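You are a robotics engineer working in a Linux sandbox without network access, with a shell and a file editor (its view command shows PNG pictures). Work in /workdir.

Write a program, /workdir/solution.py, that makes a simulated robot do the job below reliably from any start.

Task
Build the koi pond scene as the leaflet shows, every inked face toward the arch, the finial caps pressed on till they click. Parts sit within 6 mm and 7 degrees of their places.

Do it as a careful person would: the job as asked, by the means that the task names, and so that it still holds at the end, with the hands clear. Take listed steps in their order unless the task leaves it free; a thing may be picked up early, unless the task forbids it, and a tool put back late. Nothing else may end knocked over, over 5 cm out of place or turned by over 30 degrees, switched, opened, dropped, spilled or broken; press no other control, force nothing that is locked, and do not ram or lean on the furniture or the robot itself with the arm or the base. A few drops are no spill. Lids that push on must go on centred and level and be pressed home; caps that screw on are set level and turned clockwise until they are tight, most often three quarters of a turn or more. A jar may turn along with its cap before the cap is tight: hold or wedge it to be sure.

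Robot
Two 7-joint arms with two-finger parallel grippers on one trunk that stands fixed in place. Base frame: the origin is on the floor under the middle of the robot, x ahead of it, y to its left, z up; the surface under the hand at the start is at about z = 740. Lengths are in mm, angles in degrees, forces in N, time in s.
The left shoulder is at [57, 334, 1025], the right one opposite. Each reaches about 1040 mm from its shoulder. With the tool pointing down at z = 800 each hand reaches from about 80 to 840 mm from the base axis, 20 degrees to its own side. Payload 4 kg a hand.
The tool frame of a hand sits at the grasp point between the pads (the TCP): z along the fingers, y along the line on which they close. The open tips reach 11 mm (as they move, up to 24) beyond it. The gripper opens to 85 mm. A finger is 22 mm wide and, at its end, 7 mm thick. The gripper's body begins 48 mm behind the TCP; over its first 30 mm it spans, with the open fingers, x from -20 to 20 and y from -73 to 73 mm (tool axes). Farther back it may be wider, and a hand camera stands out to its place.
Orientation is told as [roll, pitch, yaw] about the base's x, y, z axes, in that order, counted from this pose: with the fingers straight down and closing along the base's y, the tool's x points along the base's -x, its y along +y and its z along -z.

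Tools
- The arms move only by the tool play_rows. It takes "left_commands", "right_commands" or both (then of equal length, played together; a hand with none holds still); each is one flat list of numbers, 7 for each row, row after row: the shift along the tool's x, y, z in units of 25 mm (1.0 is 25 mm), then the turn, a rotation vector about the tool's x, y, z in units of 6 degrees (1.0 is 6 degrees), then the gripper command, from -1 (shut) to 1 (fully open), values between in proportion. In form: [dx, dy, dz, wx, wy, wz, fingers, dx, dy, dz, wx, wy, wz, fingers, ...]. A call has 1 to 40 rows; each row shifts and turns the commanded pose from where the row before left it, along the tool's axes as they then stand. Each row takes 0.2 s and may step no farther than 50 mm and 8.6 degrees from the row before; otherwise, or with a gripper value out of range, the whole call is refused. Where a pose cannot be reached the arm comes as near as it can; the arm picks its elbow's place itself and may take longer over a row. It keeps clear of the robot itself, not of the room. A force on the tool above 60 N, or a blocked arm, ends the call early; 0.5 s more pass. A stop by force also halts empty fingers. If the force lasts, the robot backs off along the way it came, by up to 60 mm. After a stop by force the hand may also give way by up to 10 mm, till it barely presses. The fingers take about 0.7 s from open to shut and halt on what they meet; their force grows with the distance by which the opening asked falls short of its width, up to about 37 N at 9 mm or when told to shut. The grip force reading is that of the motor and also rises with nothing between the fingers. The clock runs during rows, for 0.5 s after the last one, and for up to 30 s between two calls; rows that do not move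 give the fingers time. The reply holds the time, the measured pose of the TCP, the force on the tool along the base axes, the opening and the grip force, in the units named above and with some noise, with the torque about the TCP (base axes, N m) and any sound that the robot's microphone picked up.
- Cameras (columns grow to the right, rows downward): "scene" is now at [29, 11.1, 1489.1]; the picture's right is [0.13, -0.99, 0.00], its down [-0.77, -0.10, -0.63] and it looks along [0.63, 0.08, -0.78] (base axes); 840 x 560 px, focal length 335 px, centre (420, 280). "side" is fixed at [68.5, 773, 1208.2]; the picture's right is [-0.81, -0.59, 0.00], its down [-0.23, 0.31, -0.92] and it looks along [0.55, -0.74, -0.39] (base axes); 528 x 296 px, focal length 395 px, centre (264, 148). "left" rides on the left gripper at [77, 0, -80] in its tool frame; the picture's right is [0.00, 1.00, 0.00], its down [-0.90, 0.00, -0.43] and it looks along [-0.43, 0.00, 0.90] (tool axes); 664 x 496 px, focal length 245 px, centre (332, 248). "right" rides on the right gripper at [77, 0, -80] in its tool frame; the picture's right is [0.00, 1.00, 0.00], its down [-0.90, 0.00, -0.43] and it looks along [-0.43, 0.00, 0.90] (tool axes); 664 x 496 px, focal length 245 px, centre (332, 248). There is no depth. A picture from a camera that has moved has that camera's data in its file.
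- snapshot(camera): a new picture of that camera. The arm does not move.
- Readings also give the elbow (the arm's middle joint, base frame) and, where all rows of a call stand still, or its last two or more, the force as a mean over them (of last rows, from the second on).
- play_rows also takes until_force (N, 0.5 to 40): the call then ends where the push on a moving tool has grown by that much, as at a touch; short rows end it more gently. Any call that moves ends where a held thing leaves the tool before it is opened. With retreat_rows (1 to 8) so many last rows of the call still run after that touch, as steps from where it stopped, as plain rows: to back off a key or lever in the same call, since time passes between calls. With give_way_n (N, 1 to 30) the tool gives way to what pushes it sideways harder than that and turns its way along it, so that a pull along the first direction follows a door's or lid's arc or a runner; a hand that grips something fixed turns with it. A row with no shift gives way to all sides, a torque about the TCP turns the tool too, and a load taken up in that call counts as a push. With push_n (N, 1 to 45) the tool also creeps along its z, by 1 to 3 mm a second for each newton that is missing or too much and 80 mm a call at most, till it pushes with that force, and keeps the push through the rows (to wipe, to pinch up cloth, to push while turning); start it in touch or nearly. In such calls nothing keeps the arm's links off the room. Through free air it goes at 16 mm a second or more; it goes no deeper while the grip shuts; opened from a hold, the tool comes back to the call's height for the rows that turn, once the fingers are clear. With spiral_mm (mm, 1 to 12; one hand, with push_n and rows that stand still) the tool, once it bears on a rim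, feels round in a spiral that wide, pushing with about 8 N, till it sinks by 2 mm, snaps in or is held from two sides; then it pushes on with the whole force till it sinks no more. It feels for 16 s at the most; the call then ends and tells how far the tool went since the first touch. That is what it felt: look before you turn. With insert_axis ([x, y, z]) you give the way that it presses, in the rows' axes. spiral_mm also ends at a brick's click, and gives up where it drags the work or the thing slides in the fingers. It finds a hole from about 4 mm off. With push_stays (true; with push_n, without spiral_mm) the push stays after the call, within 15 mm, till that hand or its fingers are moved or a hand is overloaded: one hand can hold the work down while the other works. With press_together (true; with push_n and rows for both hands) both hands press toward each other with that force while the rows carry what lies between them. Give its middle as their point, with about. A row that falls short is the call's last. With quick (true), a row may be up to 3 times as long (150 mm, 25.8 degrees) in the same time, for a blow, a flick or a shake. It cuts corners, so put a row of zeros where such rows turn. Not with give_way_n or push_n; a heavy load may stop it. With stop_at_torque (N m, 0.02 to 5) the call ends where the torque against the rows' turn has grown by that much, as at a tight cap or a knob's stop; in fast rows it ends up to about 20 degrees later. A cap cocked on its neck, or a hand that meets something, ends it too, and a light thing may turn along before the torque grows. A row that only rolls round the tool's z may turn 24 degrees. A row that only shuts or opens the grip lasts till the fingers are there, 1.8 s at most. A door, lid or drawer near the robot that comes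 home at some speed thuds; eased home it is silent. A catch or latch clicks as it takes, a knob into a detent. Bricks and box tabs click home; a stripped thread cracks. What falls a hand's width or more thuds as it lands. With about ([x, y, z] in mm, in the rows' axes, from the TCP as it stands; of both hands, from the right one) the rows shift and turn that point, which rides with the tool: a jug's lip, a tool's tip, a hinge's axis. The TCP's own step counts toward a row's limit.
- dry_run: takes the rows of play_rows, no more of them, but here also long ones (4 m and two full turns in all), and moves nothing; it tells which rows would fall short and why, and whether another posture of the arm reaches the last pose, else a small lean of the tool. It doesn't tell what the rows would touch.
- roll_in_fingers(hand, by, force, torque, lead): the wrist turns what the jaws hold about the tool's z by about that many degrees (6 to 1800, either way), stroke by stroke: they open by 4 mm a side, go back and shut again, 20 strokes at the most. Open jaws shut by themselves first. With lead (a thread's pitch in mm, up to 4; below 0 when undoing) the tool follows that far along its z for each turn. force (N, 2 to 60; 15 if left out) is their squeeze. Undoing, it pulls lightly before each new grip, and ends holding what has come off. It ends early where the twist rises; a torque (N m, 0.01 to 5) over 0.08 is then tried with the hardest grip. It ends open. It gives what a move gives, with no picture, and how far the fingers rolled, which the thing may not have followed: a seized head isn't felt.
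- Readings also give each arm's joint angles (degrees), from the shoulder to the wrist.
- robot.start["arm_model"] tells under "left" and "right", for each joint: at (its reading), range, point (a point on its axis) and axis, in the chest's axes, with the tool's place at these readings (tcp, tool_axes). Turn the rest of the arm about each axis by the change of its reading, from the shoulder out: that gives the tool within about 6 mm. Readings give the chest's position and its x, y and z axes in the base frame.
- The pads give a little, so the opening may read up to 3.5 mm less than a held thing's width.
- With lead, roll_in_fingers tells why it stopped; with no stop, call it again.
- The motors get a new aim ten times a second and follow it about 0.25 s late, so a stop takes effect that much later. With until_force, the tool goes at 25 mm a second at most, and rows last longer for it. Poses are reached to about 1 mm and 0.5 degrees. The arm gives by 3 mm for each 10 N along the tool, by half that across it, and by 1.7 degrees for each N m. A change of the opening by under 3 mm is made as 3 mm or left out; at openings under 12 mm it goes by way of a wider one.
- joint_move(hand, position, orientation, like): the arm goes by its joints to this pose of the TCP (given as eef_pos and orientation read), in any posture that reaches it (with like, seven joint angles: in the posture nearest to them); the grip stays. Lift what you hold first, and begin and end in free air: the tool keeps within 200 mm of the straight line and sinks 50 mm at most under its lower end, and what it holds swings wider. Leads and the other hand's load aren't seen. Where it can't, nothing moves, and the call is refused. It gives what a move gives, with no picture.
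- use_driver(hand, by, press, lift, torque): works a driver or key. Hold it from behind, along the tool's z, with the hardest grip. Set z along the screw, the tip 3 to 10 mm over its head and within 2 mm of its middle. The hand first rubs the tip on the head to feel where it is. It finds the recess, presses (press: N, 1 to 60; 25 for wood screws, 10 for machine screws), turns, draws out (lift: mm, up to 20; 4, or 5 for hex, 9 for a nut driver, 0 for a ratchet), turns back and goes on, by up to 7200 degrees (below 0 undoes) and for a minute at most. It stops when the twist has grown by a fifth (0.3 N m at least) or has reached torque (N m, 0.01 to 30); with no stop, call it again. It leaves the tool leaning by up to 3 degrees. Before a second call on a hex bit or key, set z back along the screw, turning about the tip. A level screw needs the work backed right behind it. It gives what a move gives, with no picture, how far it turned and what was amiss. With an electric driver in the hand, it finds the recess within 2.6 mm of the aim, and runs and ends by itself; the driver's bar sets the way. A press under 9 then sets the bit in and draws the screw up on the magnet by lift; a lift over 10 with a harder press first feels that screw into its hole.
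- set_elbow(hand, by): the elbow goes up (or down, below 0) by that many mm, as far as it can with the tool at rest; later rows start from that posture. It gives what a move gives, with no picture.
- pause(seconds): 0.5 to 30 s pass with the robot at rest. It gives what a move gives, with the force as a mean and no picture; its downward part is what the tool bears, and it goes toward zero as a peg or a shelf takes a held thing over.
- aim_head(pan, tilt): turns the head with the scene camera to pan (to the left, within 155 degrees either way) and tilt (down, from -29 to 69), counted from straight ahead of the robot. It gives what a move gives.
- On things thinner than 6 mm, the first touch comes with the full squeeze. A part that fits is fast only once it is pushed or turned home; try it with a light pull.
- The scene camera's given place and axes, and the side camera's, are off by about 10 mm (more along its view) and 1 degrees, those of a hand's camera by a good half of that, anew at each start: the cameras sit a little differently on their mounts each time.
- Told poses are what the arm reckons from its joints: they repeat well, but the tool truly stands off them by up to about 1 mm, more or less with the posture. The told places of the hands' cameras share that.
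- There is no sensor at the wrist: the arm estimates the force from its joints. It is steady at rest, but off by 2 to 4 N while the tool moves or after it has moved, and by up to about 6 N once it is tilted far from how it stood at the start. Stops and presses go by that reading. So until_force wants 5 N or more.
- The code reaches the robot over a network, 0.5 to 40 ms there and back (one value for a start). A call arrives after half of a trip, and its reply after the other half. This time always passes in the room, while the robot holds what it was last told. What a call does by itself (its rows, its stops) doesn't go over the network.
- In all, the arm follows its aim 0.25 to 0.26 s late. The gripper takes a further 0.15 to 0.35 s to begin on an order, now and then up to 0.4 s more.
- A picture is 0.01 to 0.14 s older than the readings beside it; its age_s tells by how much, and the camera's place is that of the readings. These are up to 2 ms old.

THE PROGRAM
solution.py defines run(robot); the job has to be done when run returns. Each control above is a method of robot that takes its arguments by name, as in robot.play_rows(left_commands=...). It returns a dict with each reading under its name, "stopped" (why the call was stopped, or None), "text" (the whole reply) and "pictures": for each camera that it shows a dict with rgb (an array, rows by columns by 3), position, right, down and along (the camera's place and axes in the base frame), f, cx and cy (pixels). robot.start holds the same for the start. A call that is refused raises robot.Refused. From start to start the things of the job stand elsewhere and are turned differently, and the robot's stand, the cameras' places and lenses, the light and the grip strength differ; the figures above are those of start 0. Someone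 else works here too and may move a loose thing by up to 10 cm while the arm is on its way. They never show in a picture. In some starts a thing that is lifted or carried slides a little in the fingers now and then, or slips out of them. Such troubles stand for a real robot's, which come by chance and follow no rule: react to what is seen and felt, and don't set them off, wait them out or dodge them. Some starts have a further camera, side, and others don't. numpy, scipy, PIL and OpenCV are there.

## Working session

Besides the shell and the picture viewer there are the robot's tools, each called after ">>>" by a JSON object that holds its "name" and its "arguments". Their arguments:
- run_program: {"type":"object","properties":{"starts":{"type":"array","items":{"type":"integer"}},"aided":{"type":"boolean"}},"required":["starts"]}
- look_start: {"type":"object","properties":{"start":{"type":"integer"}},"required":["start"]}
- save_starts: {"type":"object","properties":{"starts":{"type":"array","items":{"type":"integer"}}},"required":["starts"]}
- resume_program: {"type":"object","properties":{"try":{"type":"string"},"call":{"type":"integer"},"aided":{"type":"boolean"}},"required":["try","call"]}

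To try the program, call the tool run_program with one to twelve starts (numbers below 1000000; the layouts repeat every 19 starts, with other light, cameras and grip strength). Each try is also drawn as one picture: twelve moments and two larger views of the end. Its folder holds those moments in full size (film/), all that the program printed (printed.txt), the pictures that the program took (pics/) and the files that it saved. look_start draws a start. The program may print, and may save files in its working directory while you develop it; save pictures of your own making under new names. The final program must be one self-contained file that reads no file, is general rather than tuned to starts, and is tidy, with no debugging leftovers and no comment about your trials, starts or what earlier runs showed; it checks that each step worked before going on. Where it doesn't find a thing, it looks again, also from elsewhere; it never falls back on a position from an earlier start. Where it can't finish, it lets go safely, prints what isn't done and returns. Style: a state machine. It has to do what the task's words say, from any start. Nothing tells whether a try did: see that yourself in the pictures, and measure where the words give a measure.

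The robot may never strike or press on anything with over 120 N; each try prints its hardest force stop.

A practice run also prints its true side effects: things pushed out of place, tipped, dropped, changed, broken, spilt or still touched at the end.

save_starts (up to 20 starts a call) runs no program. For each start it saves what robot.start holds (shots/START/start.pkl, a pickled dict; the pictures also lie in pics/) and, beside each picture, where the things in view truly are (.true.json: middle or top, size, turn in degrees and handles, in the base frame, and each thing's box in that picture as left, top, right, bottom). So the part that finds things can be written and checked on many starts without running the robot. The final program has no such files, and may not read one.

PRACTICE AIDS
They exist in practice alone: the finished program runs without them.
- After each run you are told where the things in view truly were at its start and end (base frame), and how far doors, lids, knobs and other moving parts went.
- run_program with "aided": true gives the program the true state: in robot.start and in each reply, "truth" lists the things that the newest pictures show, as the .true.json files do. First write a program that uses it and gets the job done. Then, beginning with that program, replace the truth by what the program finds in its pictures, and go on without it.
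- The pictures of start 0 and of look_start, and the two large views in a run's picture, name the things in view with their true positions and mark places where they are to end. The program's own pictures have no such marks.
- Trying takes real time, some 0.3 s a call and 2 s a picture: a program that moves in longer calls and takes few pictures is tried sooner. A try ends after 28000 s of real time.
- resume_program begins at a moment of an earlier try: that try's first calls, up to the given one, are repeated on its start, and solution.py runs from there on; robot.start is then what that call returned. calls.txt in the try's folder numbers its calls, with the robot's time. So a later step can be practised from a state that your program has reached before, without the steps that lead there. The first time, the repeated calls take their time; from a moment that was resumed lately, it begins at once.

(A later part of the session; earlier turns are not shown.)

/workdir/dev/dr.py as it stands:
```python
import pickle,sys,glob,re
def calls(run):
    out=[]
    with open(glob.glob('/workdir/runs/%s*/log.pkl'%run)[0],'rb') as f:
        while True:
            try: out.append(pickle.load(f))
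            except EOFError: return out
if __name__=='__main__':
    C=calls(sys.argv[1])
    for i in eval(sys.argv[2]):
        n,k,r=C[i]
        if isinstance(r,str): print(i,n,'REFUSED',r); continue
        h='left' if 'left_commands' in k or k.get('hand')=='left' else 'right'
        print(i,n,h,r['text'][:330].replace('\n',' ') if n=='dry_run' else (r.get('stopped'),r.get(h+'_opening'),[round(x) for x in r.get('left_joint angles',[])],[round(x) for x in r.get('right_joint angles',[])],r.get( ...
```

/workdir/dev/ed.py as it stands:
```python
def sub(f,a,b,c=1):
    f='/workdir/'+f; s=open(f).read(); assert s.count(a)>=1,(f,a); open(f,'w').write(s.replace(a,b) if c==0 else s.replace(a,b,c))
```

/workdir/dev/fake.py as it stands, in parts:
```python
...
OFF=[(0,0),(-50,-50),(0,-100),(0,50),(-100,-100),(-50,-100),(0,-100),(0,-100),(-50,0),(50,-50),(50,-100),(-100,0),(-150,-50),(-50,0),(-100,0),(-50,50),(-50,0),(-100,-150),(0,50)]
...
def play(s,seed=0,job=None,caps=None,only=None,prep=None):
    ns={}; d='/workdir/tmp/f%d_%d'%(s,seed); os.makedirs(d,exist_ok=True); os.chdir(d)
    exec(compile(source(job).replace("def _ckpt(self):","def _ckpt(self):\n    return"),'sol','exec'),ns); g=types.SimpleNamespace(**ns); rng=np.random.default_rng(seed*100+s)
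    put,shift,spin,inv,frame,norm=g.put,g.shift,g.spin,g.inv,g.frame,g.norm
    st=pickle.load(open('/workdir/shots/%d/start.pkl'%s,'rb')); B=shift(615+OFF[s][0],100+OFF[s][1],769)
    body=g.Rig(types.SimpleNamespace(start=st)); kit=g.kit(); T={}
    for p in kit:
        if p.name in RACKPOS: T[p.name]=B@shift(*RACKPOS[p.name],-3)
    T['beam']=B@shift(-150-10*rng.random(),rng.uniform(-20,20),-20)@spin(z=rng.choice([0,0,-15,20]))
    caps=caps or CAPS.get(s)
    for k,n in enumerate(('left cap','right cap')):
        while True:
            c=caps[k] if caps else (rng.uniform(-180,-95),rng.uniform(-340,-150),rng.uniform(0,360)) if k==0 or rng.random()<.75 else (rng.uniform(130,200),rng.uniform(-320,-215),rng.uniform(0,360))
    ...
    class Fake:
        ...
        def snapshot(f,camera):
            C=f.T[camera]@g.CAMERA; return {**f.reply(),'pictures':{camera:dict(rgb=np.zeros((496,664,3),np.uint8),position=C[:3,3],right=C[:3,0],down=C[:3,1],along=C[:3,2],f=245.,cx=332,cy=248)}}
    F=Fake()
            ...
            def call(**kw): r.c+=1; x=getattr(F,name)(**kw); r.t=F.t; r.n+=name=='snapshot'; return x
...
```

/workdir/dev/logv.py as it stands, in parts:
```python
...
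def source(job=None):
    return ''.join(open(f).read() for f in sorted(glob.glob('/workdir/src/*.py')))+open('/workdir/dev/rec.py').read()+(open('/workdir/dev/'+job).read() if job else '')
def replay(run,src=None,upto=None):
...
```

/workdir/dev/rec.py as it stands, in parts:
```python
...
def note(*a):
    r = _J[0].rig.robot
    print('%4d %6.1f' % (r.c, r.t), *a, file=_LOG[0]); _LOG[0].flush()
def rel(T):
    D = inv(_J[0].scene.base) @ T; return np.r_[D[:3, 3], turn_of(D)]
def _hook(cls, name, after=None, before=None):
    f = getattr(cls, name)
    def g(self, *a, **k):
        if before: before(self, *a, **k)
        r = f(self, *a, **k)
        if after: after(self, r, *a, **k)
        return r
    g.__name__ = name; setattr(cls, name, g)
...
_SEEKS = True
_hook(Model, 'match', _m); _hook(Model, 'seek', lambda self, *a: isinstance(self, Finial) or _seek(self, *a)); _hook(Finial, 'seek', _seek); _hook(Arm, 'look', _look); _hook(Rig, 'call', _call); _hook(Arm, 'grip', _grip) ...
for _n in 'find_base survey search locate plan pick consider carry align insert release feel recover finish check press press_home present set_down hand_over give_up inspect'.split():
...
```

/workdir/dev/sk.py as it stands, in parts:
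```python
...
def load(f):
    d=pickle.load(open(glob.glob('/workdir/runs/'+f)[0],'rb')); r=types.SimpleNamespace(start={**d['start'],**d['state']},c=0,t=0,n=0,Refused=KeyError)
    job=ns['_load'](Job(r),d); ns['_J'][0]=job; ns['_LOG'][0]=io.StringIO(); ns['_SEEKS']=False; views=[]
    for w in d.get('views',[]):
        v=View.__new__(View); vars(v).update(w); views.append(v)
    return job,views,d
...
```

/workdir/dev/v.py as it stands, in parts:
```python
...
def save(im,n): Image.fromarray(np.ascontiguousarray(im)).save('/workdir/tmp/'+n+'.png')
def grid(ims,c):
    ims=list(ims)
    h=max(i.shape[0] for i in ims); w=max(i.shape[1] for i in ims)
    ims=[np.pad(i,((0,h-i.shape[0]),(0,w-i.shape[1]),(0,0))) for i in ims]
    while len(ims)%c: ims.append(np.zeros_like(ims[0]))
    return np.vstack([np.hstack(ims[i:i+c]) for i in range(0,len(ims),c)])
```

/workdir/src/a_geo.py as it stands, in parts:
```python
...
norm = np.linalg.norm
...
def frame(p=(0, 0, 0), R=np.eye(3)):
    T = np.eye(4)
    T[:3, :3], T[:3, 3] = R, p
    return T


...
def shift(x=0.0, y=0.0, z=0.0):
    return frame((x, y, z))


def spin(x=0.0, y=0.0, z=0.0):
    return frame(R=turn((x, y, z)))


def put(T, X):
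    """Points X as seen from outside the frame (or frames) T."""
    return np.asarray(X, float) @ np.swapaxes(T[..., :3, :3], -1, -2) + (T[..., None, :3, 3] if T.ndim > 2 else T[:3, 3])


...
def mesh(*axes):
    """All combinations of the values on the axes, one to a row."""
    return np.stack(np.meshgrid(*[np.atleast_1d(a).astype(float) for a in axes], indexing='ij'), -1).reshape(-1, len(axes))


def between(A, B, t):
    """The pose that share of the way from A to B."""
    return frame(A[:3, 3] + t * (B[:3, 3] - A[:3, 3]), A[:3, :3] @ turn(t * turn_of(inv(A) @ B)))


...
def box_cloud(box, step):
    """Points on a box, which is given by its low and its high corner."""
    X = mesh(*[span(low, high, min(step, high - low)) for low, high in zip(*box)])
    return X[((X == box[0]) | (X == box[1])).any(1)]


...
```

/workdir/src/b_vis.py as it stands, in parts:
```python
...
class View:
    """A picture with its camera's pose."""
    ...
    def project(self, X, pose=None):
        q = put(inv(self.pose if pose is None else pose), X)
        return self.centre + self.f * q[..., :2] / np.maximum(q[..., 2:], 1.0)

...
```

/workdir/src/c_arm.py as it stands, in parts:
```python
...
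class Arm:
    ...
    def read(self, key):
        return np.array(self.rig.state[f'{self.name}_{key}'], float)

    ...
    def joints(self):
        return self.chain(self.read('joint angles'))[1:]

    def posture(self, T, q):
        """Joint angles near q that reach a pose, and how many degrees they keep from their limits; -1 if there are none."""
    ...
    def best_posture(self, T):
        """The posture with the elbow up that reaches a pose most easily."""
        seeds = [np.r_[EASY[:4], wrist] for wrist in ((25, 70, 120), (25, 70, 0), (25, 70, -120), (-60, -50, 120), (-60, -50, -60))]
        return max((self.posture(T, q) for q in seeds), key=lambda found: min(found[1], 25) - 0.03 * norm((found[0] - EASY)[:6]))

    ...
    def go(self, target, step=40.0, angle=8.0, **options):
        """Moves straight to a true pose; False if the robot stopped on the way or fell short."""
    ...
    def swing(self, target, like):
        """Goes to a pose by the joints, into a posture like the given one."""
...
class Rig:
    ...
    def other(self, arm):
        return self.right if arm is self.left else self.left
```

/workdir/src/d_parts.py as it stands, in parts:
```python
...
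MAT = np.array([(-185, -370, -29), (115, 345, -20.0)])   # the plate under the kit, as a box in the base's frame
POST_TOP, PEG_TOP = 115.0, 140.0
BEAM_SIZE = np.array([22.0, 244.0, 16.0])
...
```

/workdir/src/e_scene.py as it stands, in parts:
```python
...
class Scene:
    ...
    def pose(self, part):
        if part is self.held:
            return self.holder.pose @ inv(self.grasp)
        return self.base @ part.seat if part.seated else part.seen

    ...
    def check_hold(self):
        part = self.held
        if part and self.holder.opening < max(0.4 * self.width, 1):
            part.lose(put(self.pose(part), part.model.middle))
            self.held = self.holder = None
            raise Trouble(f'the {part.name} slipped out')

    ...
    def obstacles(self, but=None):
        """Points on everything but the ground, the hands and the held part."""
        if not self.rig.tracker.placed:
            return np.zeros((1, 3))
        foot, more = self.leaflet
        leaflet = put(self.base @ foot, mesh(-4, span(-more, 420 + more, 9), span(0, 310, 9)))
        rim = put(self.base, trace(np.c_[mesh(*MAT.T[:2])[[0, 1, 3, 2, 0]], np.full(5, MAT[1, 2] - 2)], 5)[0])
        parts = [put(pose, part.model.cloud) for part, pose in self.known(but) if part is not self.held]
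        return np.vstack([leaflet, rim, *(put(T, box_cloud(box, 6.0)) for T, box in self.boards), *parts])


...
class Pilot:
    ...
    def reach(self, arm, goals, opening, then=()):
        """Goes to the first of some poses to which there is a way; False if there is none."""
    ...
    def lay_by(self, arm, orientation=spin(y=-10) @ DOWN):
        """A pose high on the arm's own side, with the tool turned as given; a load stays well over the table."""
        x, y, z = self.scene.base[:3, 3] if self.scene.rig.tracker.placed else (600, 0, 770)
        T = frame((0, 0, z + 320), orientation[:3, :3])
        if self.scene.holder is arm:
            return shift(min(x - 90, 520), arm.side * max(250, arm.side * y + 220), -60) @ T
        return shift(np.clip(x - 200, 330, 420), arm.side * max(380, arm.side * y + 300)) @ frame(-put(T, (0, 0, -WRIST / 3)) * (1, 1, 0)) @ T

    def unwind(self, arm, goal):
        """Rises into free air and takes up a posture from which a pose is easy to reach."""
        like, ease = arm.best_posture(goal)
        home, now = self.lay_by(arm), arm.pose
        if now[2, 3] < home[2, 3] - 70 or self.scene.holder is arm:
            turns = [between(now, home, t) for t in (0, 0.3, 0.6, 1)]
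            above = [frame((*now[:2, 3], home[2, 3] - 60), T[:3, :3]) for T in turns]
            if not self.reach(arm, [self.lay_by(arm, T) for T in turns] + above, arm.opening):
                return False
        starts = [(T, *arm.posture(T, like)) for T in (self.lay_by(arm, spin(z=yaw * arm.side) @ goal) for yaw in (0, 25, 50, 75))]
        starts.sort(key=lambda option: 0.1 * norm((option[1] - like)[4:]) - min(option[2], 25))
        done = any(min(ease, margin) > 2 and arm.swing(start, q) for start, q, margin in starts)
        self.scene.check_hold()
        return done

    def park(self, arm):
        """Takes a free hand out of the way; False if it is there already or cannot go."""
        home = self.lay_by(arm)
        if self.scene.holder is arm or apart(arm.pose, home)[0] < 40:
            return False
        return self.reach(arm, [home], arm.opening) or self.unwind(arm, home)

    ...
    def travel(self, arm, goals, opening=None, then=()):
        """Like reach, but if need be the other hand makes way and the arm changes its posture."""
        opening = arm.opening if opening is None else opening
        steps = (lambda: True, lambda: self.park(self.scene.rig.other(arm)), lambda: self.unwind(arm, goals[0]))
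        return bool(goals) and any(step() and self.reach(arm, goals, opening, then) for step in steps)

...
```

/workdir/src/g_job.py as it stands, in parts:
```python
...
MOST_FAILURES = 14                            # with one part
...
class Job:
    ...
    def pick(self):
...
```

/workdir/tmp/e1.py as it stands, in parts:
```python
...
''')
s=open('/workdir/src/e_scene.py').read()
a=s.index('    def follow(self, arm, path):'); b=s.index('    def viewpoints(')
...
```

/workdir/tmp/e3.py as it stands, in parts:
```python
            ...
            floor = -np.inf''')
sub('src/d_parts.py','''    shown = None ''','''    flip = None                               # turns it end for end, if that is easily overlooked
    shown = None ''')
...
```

>>> {"name": "run_program", "arguments": {"starts": [32]}}

```text
start 32: the program ran to its end; ended at 1025 s after 765 calls; force stops 0; side effects: none; picture: runs/023_start32/film.png
truly, at the start (base frame, mm): sky panel middle [650.0, 355.0, 822.0], turned -90.0 degrees; reed cutout middle [650.0, -74.0, 813.0], turned -90.0 degrees; reed cutout middle [650.0, -234.0, 813.0], turned -90.0 degrees; wave panel middle [590.0, 355.0, 794.0], turned -90.0 degrees; koi cutout middle [575.0, -235.0, 801.0], turned -90.0 degrees; koi cutout middle [575.0, -65.0, 801.0], turned -90.0 degrees; wave panel middle [530.0, 355.0, 786.0], turned -90.0 degrees; koi cutout middle [575.0, -149.0, 792.0], turned -90.0 degrees; koi cutout middle [500.0, -235.0, 792.0], turned -90.0 degrees; wave panel middle [470.0, 355.0, 778.0], turned -90.0 degrees; lily cutout middle [500.0, -70.0, 782.0], turned -90.0 degrees; lily cutout middle [500.0, -150.0, 782.0], turned -90.0 degrees; pebble panel middle [410.0, 355.0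, 771.0], turned -90.0 degrees; arch post middle [650.0, -128.0, 829.0], turned -90.0 degrees; arch post middle [650.0, -182.0, 829.0], turned -90.0 degrees; arch beam middle [400.0, 52.0, 757.0], turned 84.0 degrees
truly, at the end (base frame, mm): sky panel middle [641.0, 100.0, 825.0], turned -90.0 degrees; reed cutout middle [622.0, 41.0, 816.0], turned -91.0 degrees; reed cutout middle [622.0, 160.0, 816.0], turned -91.0 degrees; wave panel middle [603.0, 100.0, 797.0], turned -90.0 degrees; koi cutout middle [582.0, 133.0, 804.0], turned -90.0 degrees; koi cutout middle [582.0, 68.0, 804.0], turned -90.0 degrees; wave panel middle [565.0, 100.0, 789.0], turned -90.0 degrees; koi cutout middle [546.0, 151.0, 795.0], turned -90.0 degrees; koi cutout middle [546.0, 50.0, 795.0], turned -90.0 degrees; wave panel middle [527.0, 100.0, 781.0], turned -90.0 degrees; lily cutout middle [508.0, 75.0, 785.0], turned -90.0 degrees; lily cutout middle [508.0, 126.0, 785.0], turned -90.0 degrees; pebble panel middle [489.0, 101.0, 774.0], turned -90.0 degrees; arch post middle [489.0, 1.0, 832.0], turned -90.0 degrees; arch post middle [489.0, 199.0, 832.0], turned -90.0 degrees; arch beam middle [489.0, 100.0, 892.0], turned 90.0 degrees
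Trouble: there is no way to the seat of the right cap.
The scene is built.
```

```bash
cd /workdir/dev; cat > n.sh <<'E'
python nl.py "$@" | sed 's/ | plan \([a-z]*\) usual[^|]*|/ \1 |/; s/ | \(PLAN\|CONSIDER\|CARRY\|RELEASE\|CHECK\|PICK\)@[0-9]*//g; s/the commanded pose is now th[e]*//; s/\(no route [lr]\)[a-z]* \(\[[^]]*\]\) slack [-0-9]*\( | no route [lr][^|]*[0-9]\)*/\1 \2/g; s/ | INSERT@[0-9]*/ I/g; s/ | ALIGN@[0-9]*/ A/g; s/stopped in row \([0-9]*\) ([a-z]* hand)/row \1/' | cut -c1-900
E
sh n.sh 023; grep -c snap ../runs/023*/notes.txt
```

```text
 | FIND_BASE@0 | SWING left | SWING right | SURVEY@8 0.85 0.77 0.68 0.66 0.66 0.63 0.68 0.72 0.65 0.43 | seek beam 1 0.77 [-165 -48 -20 0 0 -5.8] low -0.2 | seek cap 1 0.87 [-140 -339 -20 0 0 4.1] low 0.0 | seek cap 1 0.12 [-68 101 -10 -95 48 95] low -0.2 | seek cap 1 0.89 [183 -325 -11 89 54 -89] low -0.4 0.91 0.90 0.71 0.87 0.92 0.62 | ELBOW left | ELBOW left
82 LOCATE left reed 0.54 right A 0.71 I 0.74 0.82 0.83
111 LOCATE right reed 0.65 right A | ELBOW left 0.70 I 0.73 0.79 0.79
145 LOCATE sky 0.65 left | SWING left A 0.76 I 0.77 0.79 0.29
183 LOCATE blue wave 0.94 left A 0.83 I 0.91 0.90 0.50
217 LOCATE orange koi 0.80 right A 0.90 I 0.88 0.90 0.49
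250 LOCATE white koi 0.85 right A 0.88 I 0.88 0.90 0.47
282 LOCATE teal wave 0.95 left A 0.89 I 0.91 0.92 0.38
315 LOCATE yellow koi 0.72 right A 0.87 I 0.84 0.85 0.85
348 LOCATE red koi 0.76 right A 0.90 I 0.86 0.87 0.41
381 LOCATE green wave 0.83 left A 0.74 I 0.67 0.66 0.47
414 LOCATE left lily 0.74 right A 0.81 I 0.74 0.82 0.82
447 LOCATE right lily 0.71 right A 0.82 I 0.67 0.81 0.79
484 LOCATE pebbles 0.96 left A 0.68 I 0.70 0.74 0.53
516 LOCATE left post 0.84 right A | ELBOW left 0.90 I 0.95 0.95
551 LOCATE right post 0.85 right A 0.95 I 0.93 0.93
582 LOCATE beam | seek beam 2 0.91 [-165 -48 -20 0 0 -5.9] low -0.3 right 0.98 A 0.85 I 0.89 0.93 0.93
629 LOCATE left cap | seek cap 2 0.88 [-138 -345 -9.6 -88 55 88] low 0.7 left | SWING left 0.95 | FEEL@658 | PRESS@662 0.59 0.56
668 LOCATE right cap | no route r [157 -367 89] | SWING right | seek cap 2 0.93 [188 -328 -20 83 59 -83] low -9.3 right 0.87 | no route r [-76 -117 175]
716 RECOVER right cap there is no way to the seat of the right cap | SET_DOWN@716
721 LOCATE right cap | seek cap 2 0.90 [-151 -284 -9.1 -24 88 24] low 1.2 left | no route l [-132 -272 69] | SWING left 0.94 | FEEL@750 | PRESS@754 0.64 0.64 | FINISH@760
2
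```

View /workdir/runs/023_start32/film.png

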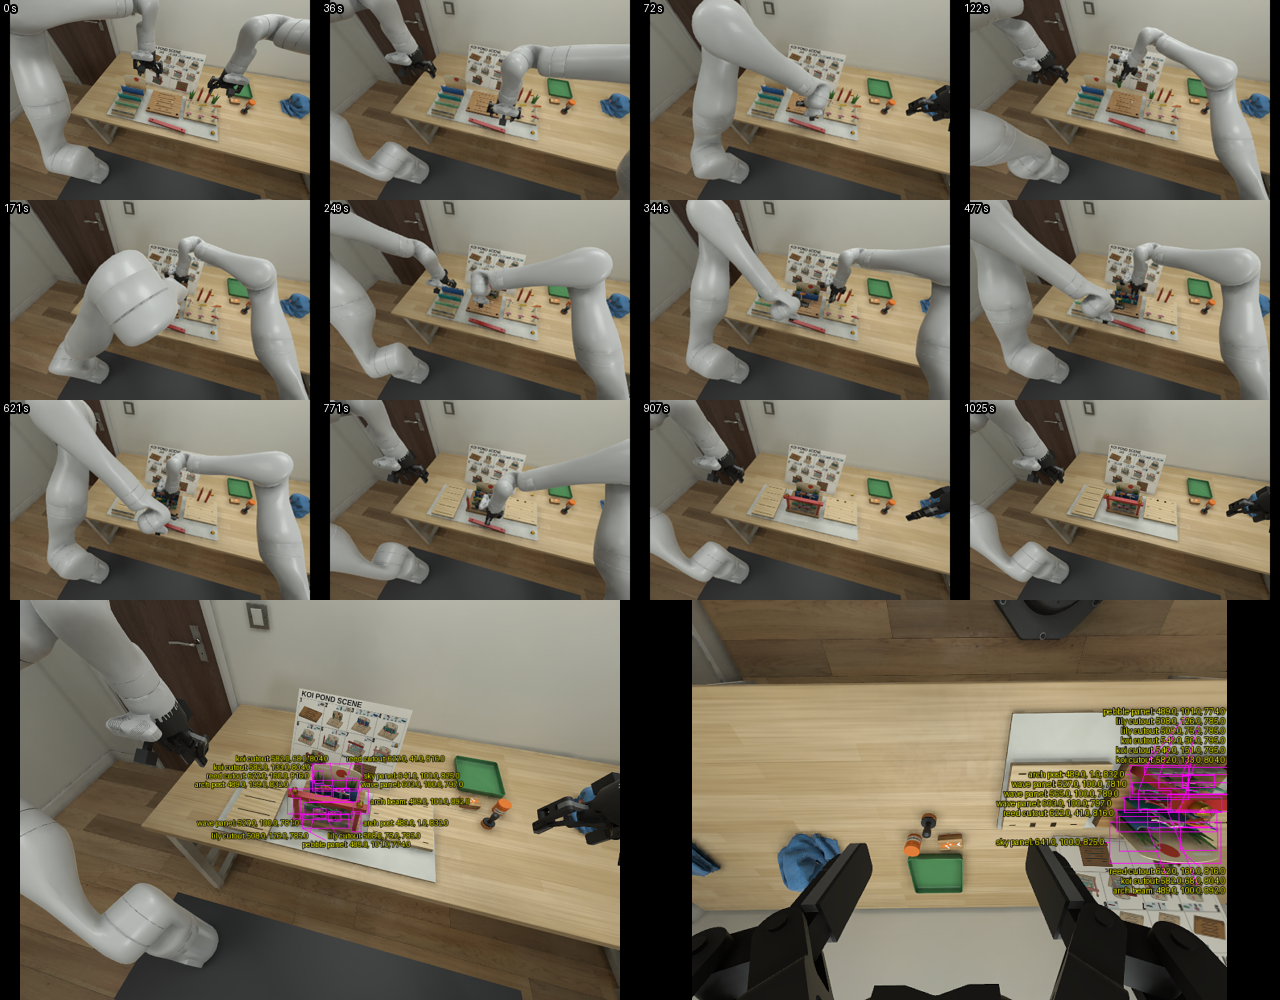

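```bash
cd /workdir/dev; awk '$1>=690 && $1<=722' ../runs/023_start32/notes.txt | cut -c1-170 | grep -v look; python dr.py 023_start32 "list(range(700,717))" | cut -c1-260 | head -30; cat > c5.py <<'E'
from sk import *
from fake import OFF
ims=[]
for s in range(19):
    st=pickle.load(open('/workdir/shots/%d/start.pkl'%s,'rb')); v=View(st['pictures']['scene']); B=shift(615+OFF[s][0],100+OFF[s][1],769)
    xs=400-np.arange(160)*4.; ys=-250-np.arange(160)*4.
    im=np.uint8(v.pick(v.project(put(B,mesh(xs,ys,-29))).reshape(160,160,2)).clip(0,255)); im=cv2.resize(im,(240,240))
    for y in (-370,-450): cv2.line(im,(int((-250-y)*.375),0),(int((-250-y)*.375),240),(255,0,255))
    ims.append(im)
save(grid(ims,5),'a')
E
python c5.py
```

```text
 691  887.1     no route right [ 145.96 -382.11  112.27] slack 100
 693  887.1     no route right [ 148.56 -378.4    82.73] slack 129
 695  887.1     no route right [ 164.95 -355.     92.54] slack 58
 698  906.1     joint_move right {} None [] F [0.2, -0.7, 0.1] op 85.2 z 1088.8 q [ -59   -5  -39  104  -13   72 -127]
 702  910.2     seek cap 2 0.93 [ 187.64 -328.3   -19.65   82.97   59.27  -82.97] low -9.3 real 908
 702  910.2 PLAN right cap  real 908
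 702  910.2   plan right usual w 19.4 off 0 tips [ 4.44  0.   12.34] z [ 0.11  0.32 -0.94] part [ 187.64 -328.3   -19.65   82.97   59.27  -82.97]
 702  910.2 PICK right cap  real 909
 706  915.3     match cap 1 0.87 [ 188.06 -328.08  -19.65   83.59   58.76  -83.59]
 708  918.5     play_rows right {'until_force': 12} None [] F [-0.5, 0.6, 0.6] op 28.9 z 767.3 q [ -16   70  -42   55   24   56 -120]
 709  919.8     grip right 0 19.6 23.1
 710  921.1 CONSIDER right cap [ 288.94  196.15 -127.69   27.19   86.86  -26.98] real 917
 710  921.1   about 90
 710  921.1 CARRY right cap [-228.33 -264.25 -127.69 -116.57   20.31  116.83] real 917
 712  921.1     no route right [ -76.   -117.11  174.55] slack 163
 716  928.2 RECOVER right cap there is no way to the seat of the right cap [-233.14    6.72  111.82 -116.53   20.42  116.72] real 930
 716  928.2 SET_DOWN right cap [-233.14    6.72  111.82 -116.53   20.42  116.72] real 930
 719  941.6     play_rows right {'until_force': 6} stopped in row 11 (right hand): the force on the tool changed by as much as was asked; the [] F [0.1, 1.7, 1.7] op 19.6
 720  943.0     grip right 29.1 28.9 0.1
 721  944.3 LOCATE right cap  real 952
700 play_rows right (None, 85.2, [-76, 45, -120, 102, 46, 95, 136], [-14, 58, -36, 59, 23, 62, -140], [117.0, 617.8, 1327.0], [401.9, -421.0, 1253.0])
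701 pause right (None, 85.2, [-76, 45, -120, 102, 46, 95, 136], [-14, 57, -36, 60, 23, 62, -140], [117.0, 617.8, 1327.0], [401.0, -421.0, 1254.0])
702 snapshot right (None, None, [], [], None, None)
703 dry_run right every row is in reach
704 play_rows right (None, 28.9, [-76, 45, -120, 102, 46, 95, 136], [-16, 66, -43, 52, 22, 63, -120], [117.0, 617.8, 1327.0], [425.1, -444.0, 1200.0])
705 pause right (None, 28.9, [-76, 45, -120, 102, 46, 95, 136], [-16, 66, -43, 52, 22, 63, -120], [117.0, 617.8, 1327.0], [425.1, -444.0, 1200.0])
706 snapshot right (None, None, [], [], None, None)
707 play_rows right (None, 28.9, [-76, 45, -120, 102, 46, 95, 136], [-17, 68, -43, 55, 24, 58, -121], [117.0, 617.8, 1327.0], [430.9, -450.1, 1182.8])
708 play_rows right (None, 28.9, [-76, 45, -120, 102, 46, 95, 136], [-16, 70, -42, 55, 24, 56, -120], [117.0, 617.8, 1327.0], [436.1, -447.9, 1172.0])
709 play_rows right (None, 19.6, [-76, 45, -120, 102, 46, 95, 136], [-16, 70, -42, 55, 24, 56, -120], [117.0, 617.8, 1327.0], [436.0, -448.2, 1173.0])
710 play_rows right (None, 19.6, [-76, 45, -120, 102, 46, 95, 136], [-16, 68, -42, 54, 23, 58, -120], [117.0, 617.8, 1327.0], [431.0, -446.0, 1184.9])
711 dry_run right right hand would fall short: row 4, 5, 6, 7, 8 (row 4: joint 6, 7 at its end (1 is at the shoulder); short by 60.0 mm and 29.0 degrees; another posture of the arm reaches the last pose)
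712 dry_run right right hand would fall short: row 4, 5, 6, 7, 8 (row 4: joint 6, 7 at its end (1 is at the shoulder); short by 8.0 mm and 3.0 degrees; another posture of the arm reaches the last pose)
713 dry_run right every row is in reach
714 play_rows right (None, 19.6, [-76, 45, -120, 102, 46, 95, 136], [-50, 24, -65, 98, 5, 60, -123], [117.0, 618.0, 1325.9], [158.9, -461.0, 1412.1])
715 joint_move REFUSED it found no way there; nothing moved
716 joint_move REFUSED it found no way there; nothing moved
```

View /workdir/tmp/a.png

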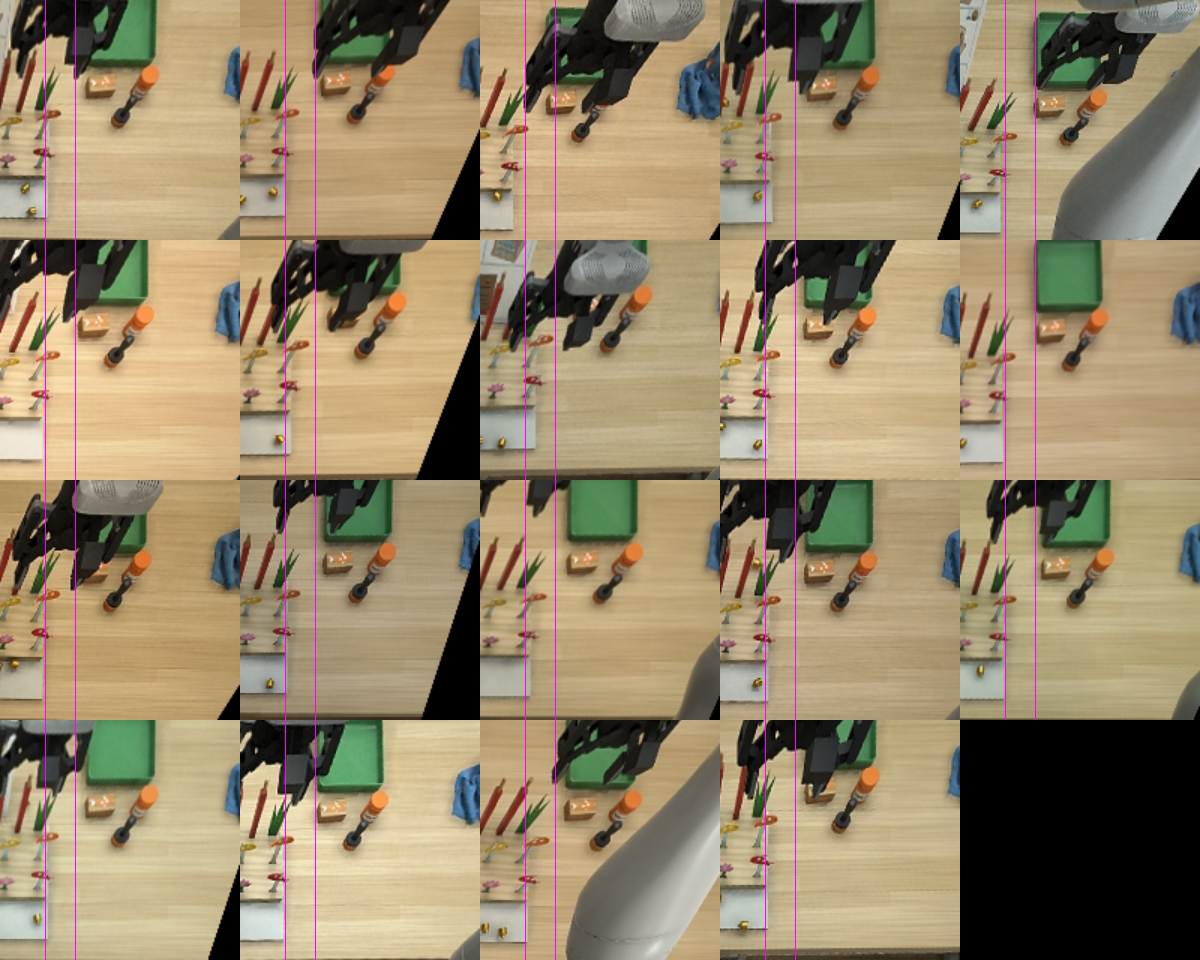

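```bash
cd /workdir/dev; PYTHONPATH=.:$PYTHONPATH python - <<'E'
from ed import sub
sub('src/d_parts.py','''POST_TOP, PEG_TOP =''','''CLUTTER = np.array([(40, -700, -29), (400, -460, 65.0)])  # where other things may stand, likewise
POST_TOP, PEG_TOP =''')
sub('src/e_scene.py','''        return np.vstack([leaflet, rim, *(put''','''        return np.vstack([leaflet, rim, put(self.base, box_cloud(CLUTTER, 18.0)), *(put''')
s=open('/workdir/src/e_scene.py').read()
a=s.index('    def unwind(self'); b=s.index('    def park(self')
s=s[:a]+'''    def withdraw(self, arm):
        """Rises into free air; False if there is no way."""
        home, now = self.lay_by(arm), arm.pose
        if now[2, 3] > home[2, 3] - 70 and self.scene.holder is not arm or norm((now - home)[:3, 3]) < 20:
            return True
        turns = [between(now, home, t) for t in (0, 0.3, 0.6, 1)]
        return self.reach(arm, [self.lay_by(arm, T) for T in turns] + [frame((*now[:2, 3], home[2, 3] - 60), T[:3, :3]) for T in turns], arm.opening)

    def unroll(self, arm, goal):
        """Rolls the hand in free air, if the last joint is far from where it has to be at a pose."""
        wanted = arm.best_posture(goal)[0][6]
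        if arm.wound or abs(wanted - arm.read('joint angles')[6]) < 120 or not self.withdraw(arm):
            return False
        roll = (np.clip(wanted, -140, 140) - arm.read('joint angles')[6]) * np.sign(arm.joints()[1][6] @ arm.pose[:3, 2])
        done = all(arm.go(arm.pose @ spin(z=roll / 2)) for _ in range(2))
        self.scene.check_hold()
        return done

    def unwind(self, arm, goal):
        """Takes up, in free air, a posture from which a pose is easy to reach."""
        if not self.withdraw(arm):
            return False
        like, ease = arm.best_posture(goal)
        starts = [(T, *arm.posture(T, like)) for T in (self.lay_by(arm, spin(z=yaw * arm.side) @ goal) for yaw in (0, 25, 50, 75))]
        starts.sort(key=lambda option: 0.1 * norm((option[1] - like)[4:]) - min(option[2], 25))
        done = any(min(ease, margin) > 2 and arm.swing(start, q) for start, q, margin in starts)
        self.scene.check_hold()
        return done

'''+s[b:]
s=s.replace("lambda: self.park(self.scene.rig.other(arm)), lambda: self.unwind(arm, goals[0]))","lambda: self.park(self.scene.rig.other(arm)),\n                 lambda: self.unroll(arm, goals[0]), lambda: self.unwind(arm, goals[0]))")
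open('/workdir/src/e_scene.py','w').write(s)
sub('dev/rec.py',"_hook(Pilot, 'route', _route)","_hook(Pilot, 'route', _route); _hook(Pilot, 'unroll', lambda self, r, arm, goal: r and note('    unrolled', arm.name))")
E
cat > j6.py <<'E'
# deliberate drops
DROP={0,1,4,5,7,8,10,11,13,14,15,16,17}; SEED=1; MOST_FAILURES=7
def setup(job):
    rng=np.random.default_rng(SEED); left={job.scene.parts[k].name:rng.uniform(1.8,8.5) for k in sorted(DROP)}; call=job.rig.call
    def wrapped(tool,**kw):
        s=job.scene; key=s.holder and s.holder.name+'_commands'
        if tool=='play_rows' and key in kw and s.held.name in left:
            rows=np.reshape(kw[key],(-1,7)); n=s.held.name; k=int(left[n]/.2)
            if 'until_force' in kw or rows[0,6]>-.9: left.pop(n); note('NODROP',n)
            elif k<len(rows):
                left.pop(n); w=2*(s.width+7)/85-1; z=[0.]*6
                call(tool,**{key:rows[:k].ravel().tolist()+(z+[w])*4}); call(tool,**{key:(z+[-1.])*2}); note('DROPPED',n,rel(s.pose(s.held))[:3].round())
                job.rig.state={**job.rig.state,'stopped':'the held thing left the tool'}; return job.rig.state
            else: left[n]=max(0,left[n]-.2*len(rows)-.5)
        return call(tool,**kw)
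    job.rig.call=wrapped
E
sed -i "s/out.append('\\\\n%s %s'%(w\[0\],t.split(' \[')\[0\]) if k in('LOCATE','RECOVER','SEARCH','PRESENT')/out.append(' | '+t if k=='DROPPED' else '\\\\n%s %s'%(w[0],t.split(' [')[0]) if k in('LOCATE','RECOVER','SEARCH','PRESENT')/" nl.py; grep -n DROPPED nl.py | cut -c1-80
export OMP_NUM_THREADS=1 OPENBLAS_NUM_THREADS=1; (timeout 500 python fake.py 13,9 > ../tmp/fa.out 2>&1 &); timeout 500 python fake.py 12,1; sleep 10; cat ../tmp/fa.out; grep -c unrolled ../tmp/f{13,9,12,1}_0/notes.txt; cd ..; python dev/mk.py dev/j6.py
```

```text
22:        out.append(' | '+t if k=='DROPPED' else '\n%s %s'%(w[0],t.split(' [')
12 0 t 766 real 106 swings 7 noroute 32 | the right lily is out of reach. | The scene is built. |  []
1 0 t 824 real 117 swings 6 noroute 31 | the right cap is out of reach. | The scene is built. |  []
13 0 t 795 real 93 swings 8 noroute 31 | The scene is built. |  []
9 0 t 870 real 113 swings 2 noroute 21 | The scene is built. |  []
../tmp/f13_0/notes.txt:2
../tmp/f9_0/notes.txt:4
../tmp/f12_0/notes.txt:0
../tmp/f1_0/notes.txt:2
Traceback (most recent call last):
  File "/workdir/dev/mk.py", line 3, in <module>
    s=source(sys.argv[1] if len(sys.argv)>1 else None); compile(s,'s','exec'); open('/workdir/solution.py','w').write(s)
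  File "/workdir/dev/logv.py", line 29, in source
    return ''.join(open(f).read() for f in sorted(glob.glob('/workdir/src/*.py')))+open('/workdir/dev/rec.py').read()+(open('/workdir/dev/'+job).read() if job else '')
                                                                                                                       ~~~~^^^^^^^^^^^^^^^^^^^^^
FileNotFoundError: [Errno 2] No such file or directory: '/workdir/dev/dev/j6.py'
```

```bash
cd /workdir; ls; wc -l src/*.py; cat dev/j6.py; cat dev/mk.py
```

```text
dev
pics
runs
shots
solution.py
src
start0
tmp
   110 src/a_geo.py
   253 src/b_vis.py
   213 src/c_arm.py
   356 src/d_models.py
   279 src/d_parts.py
   424 src/e_scene.py
   156 src/f_eyes.py
   428 src/g_job.py
  2219 total
# deliberate drops
DROP={0,1,4,5,7,8,10,11,13,14,15,16,17}; SEED=1; MOST_FAILURES=7
def setup(job):
    rng=np.random.default_rng(SEED); left={job.scene.parts[k].name:rng.uniform(1.8,8.5) for k in sorted(DROP)}; call=job.rig.call
    def wrapped(tool,**kw):
        s=job.scene; key=s.holder and s.holder.name+'_commands'
        if tool=='play_rows' and key in kw and s.held.name in left:
            rows=np.reshape(kw[key],(-1,7)); n=s.held.name; k=int(left[n]/.2)
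            if 'until_force' in kw or rows[0,6]>-.9: left.pop(n); note('NODROP',n)
            elif k<len(rows):
                left.pop(n); w=2*(s.width+7)/85-1; z=[0.]*6
                call(tool,**{key:rows[:k].ravel().tolist()+(z+[w])*4}); call(tool,**{key:(z+[-1.])*2}); note('DROPPED',n,rel(s.pose(s.held))[:3].round())
                job.rig.state={**job.rig.state,'stopped':'the held thing left the tool'}; return job.rig.state
            else: left[n]=max(0,left[n]-.2*len(rows)-.5)
        return call(tool,**kw)
    job.rig.call=wrapped
import sys; sys.path.insert(0,'/workdir/dev')
from logv import source
s=source(sys.argv[1] if len(sys.argv)>1 else None); compile(s,'s','exec'); open('/workdir/solution.py','w').write(s)
```

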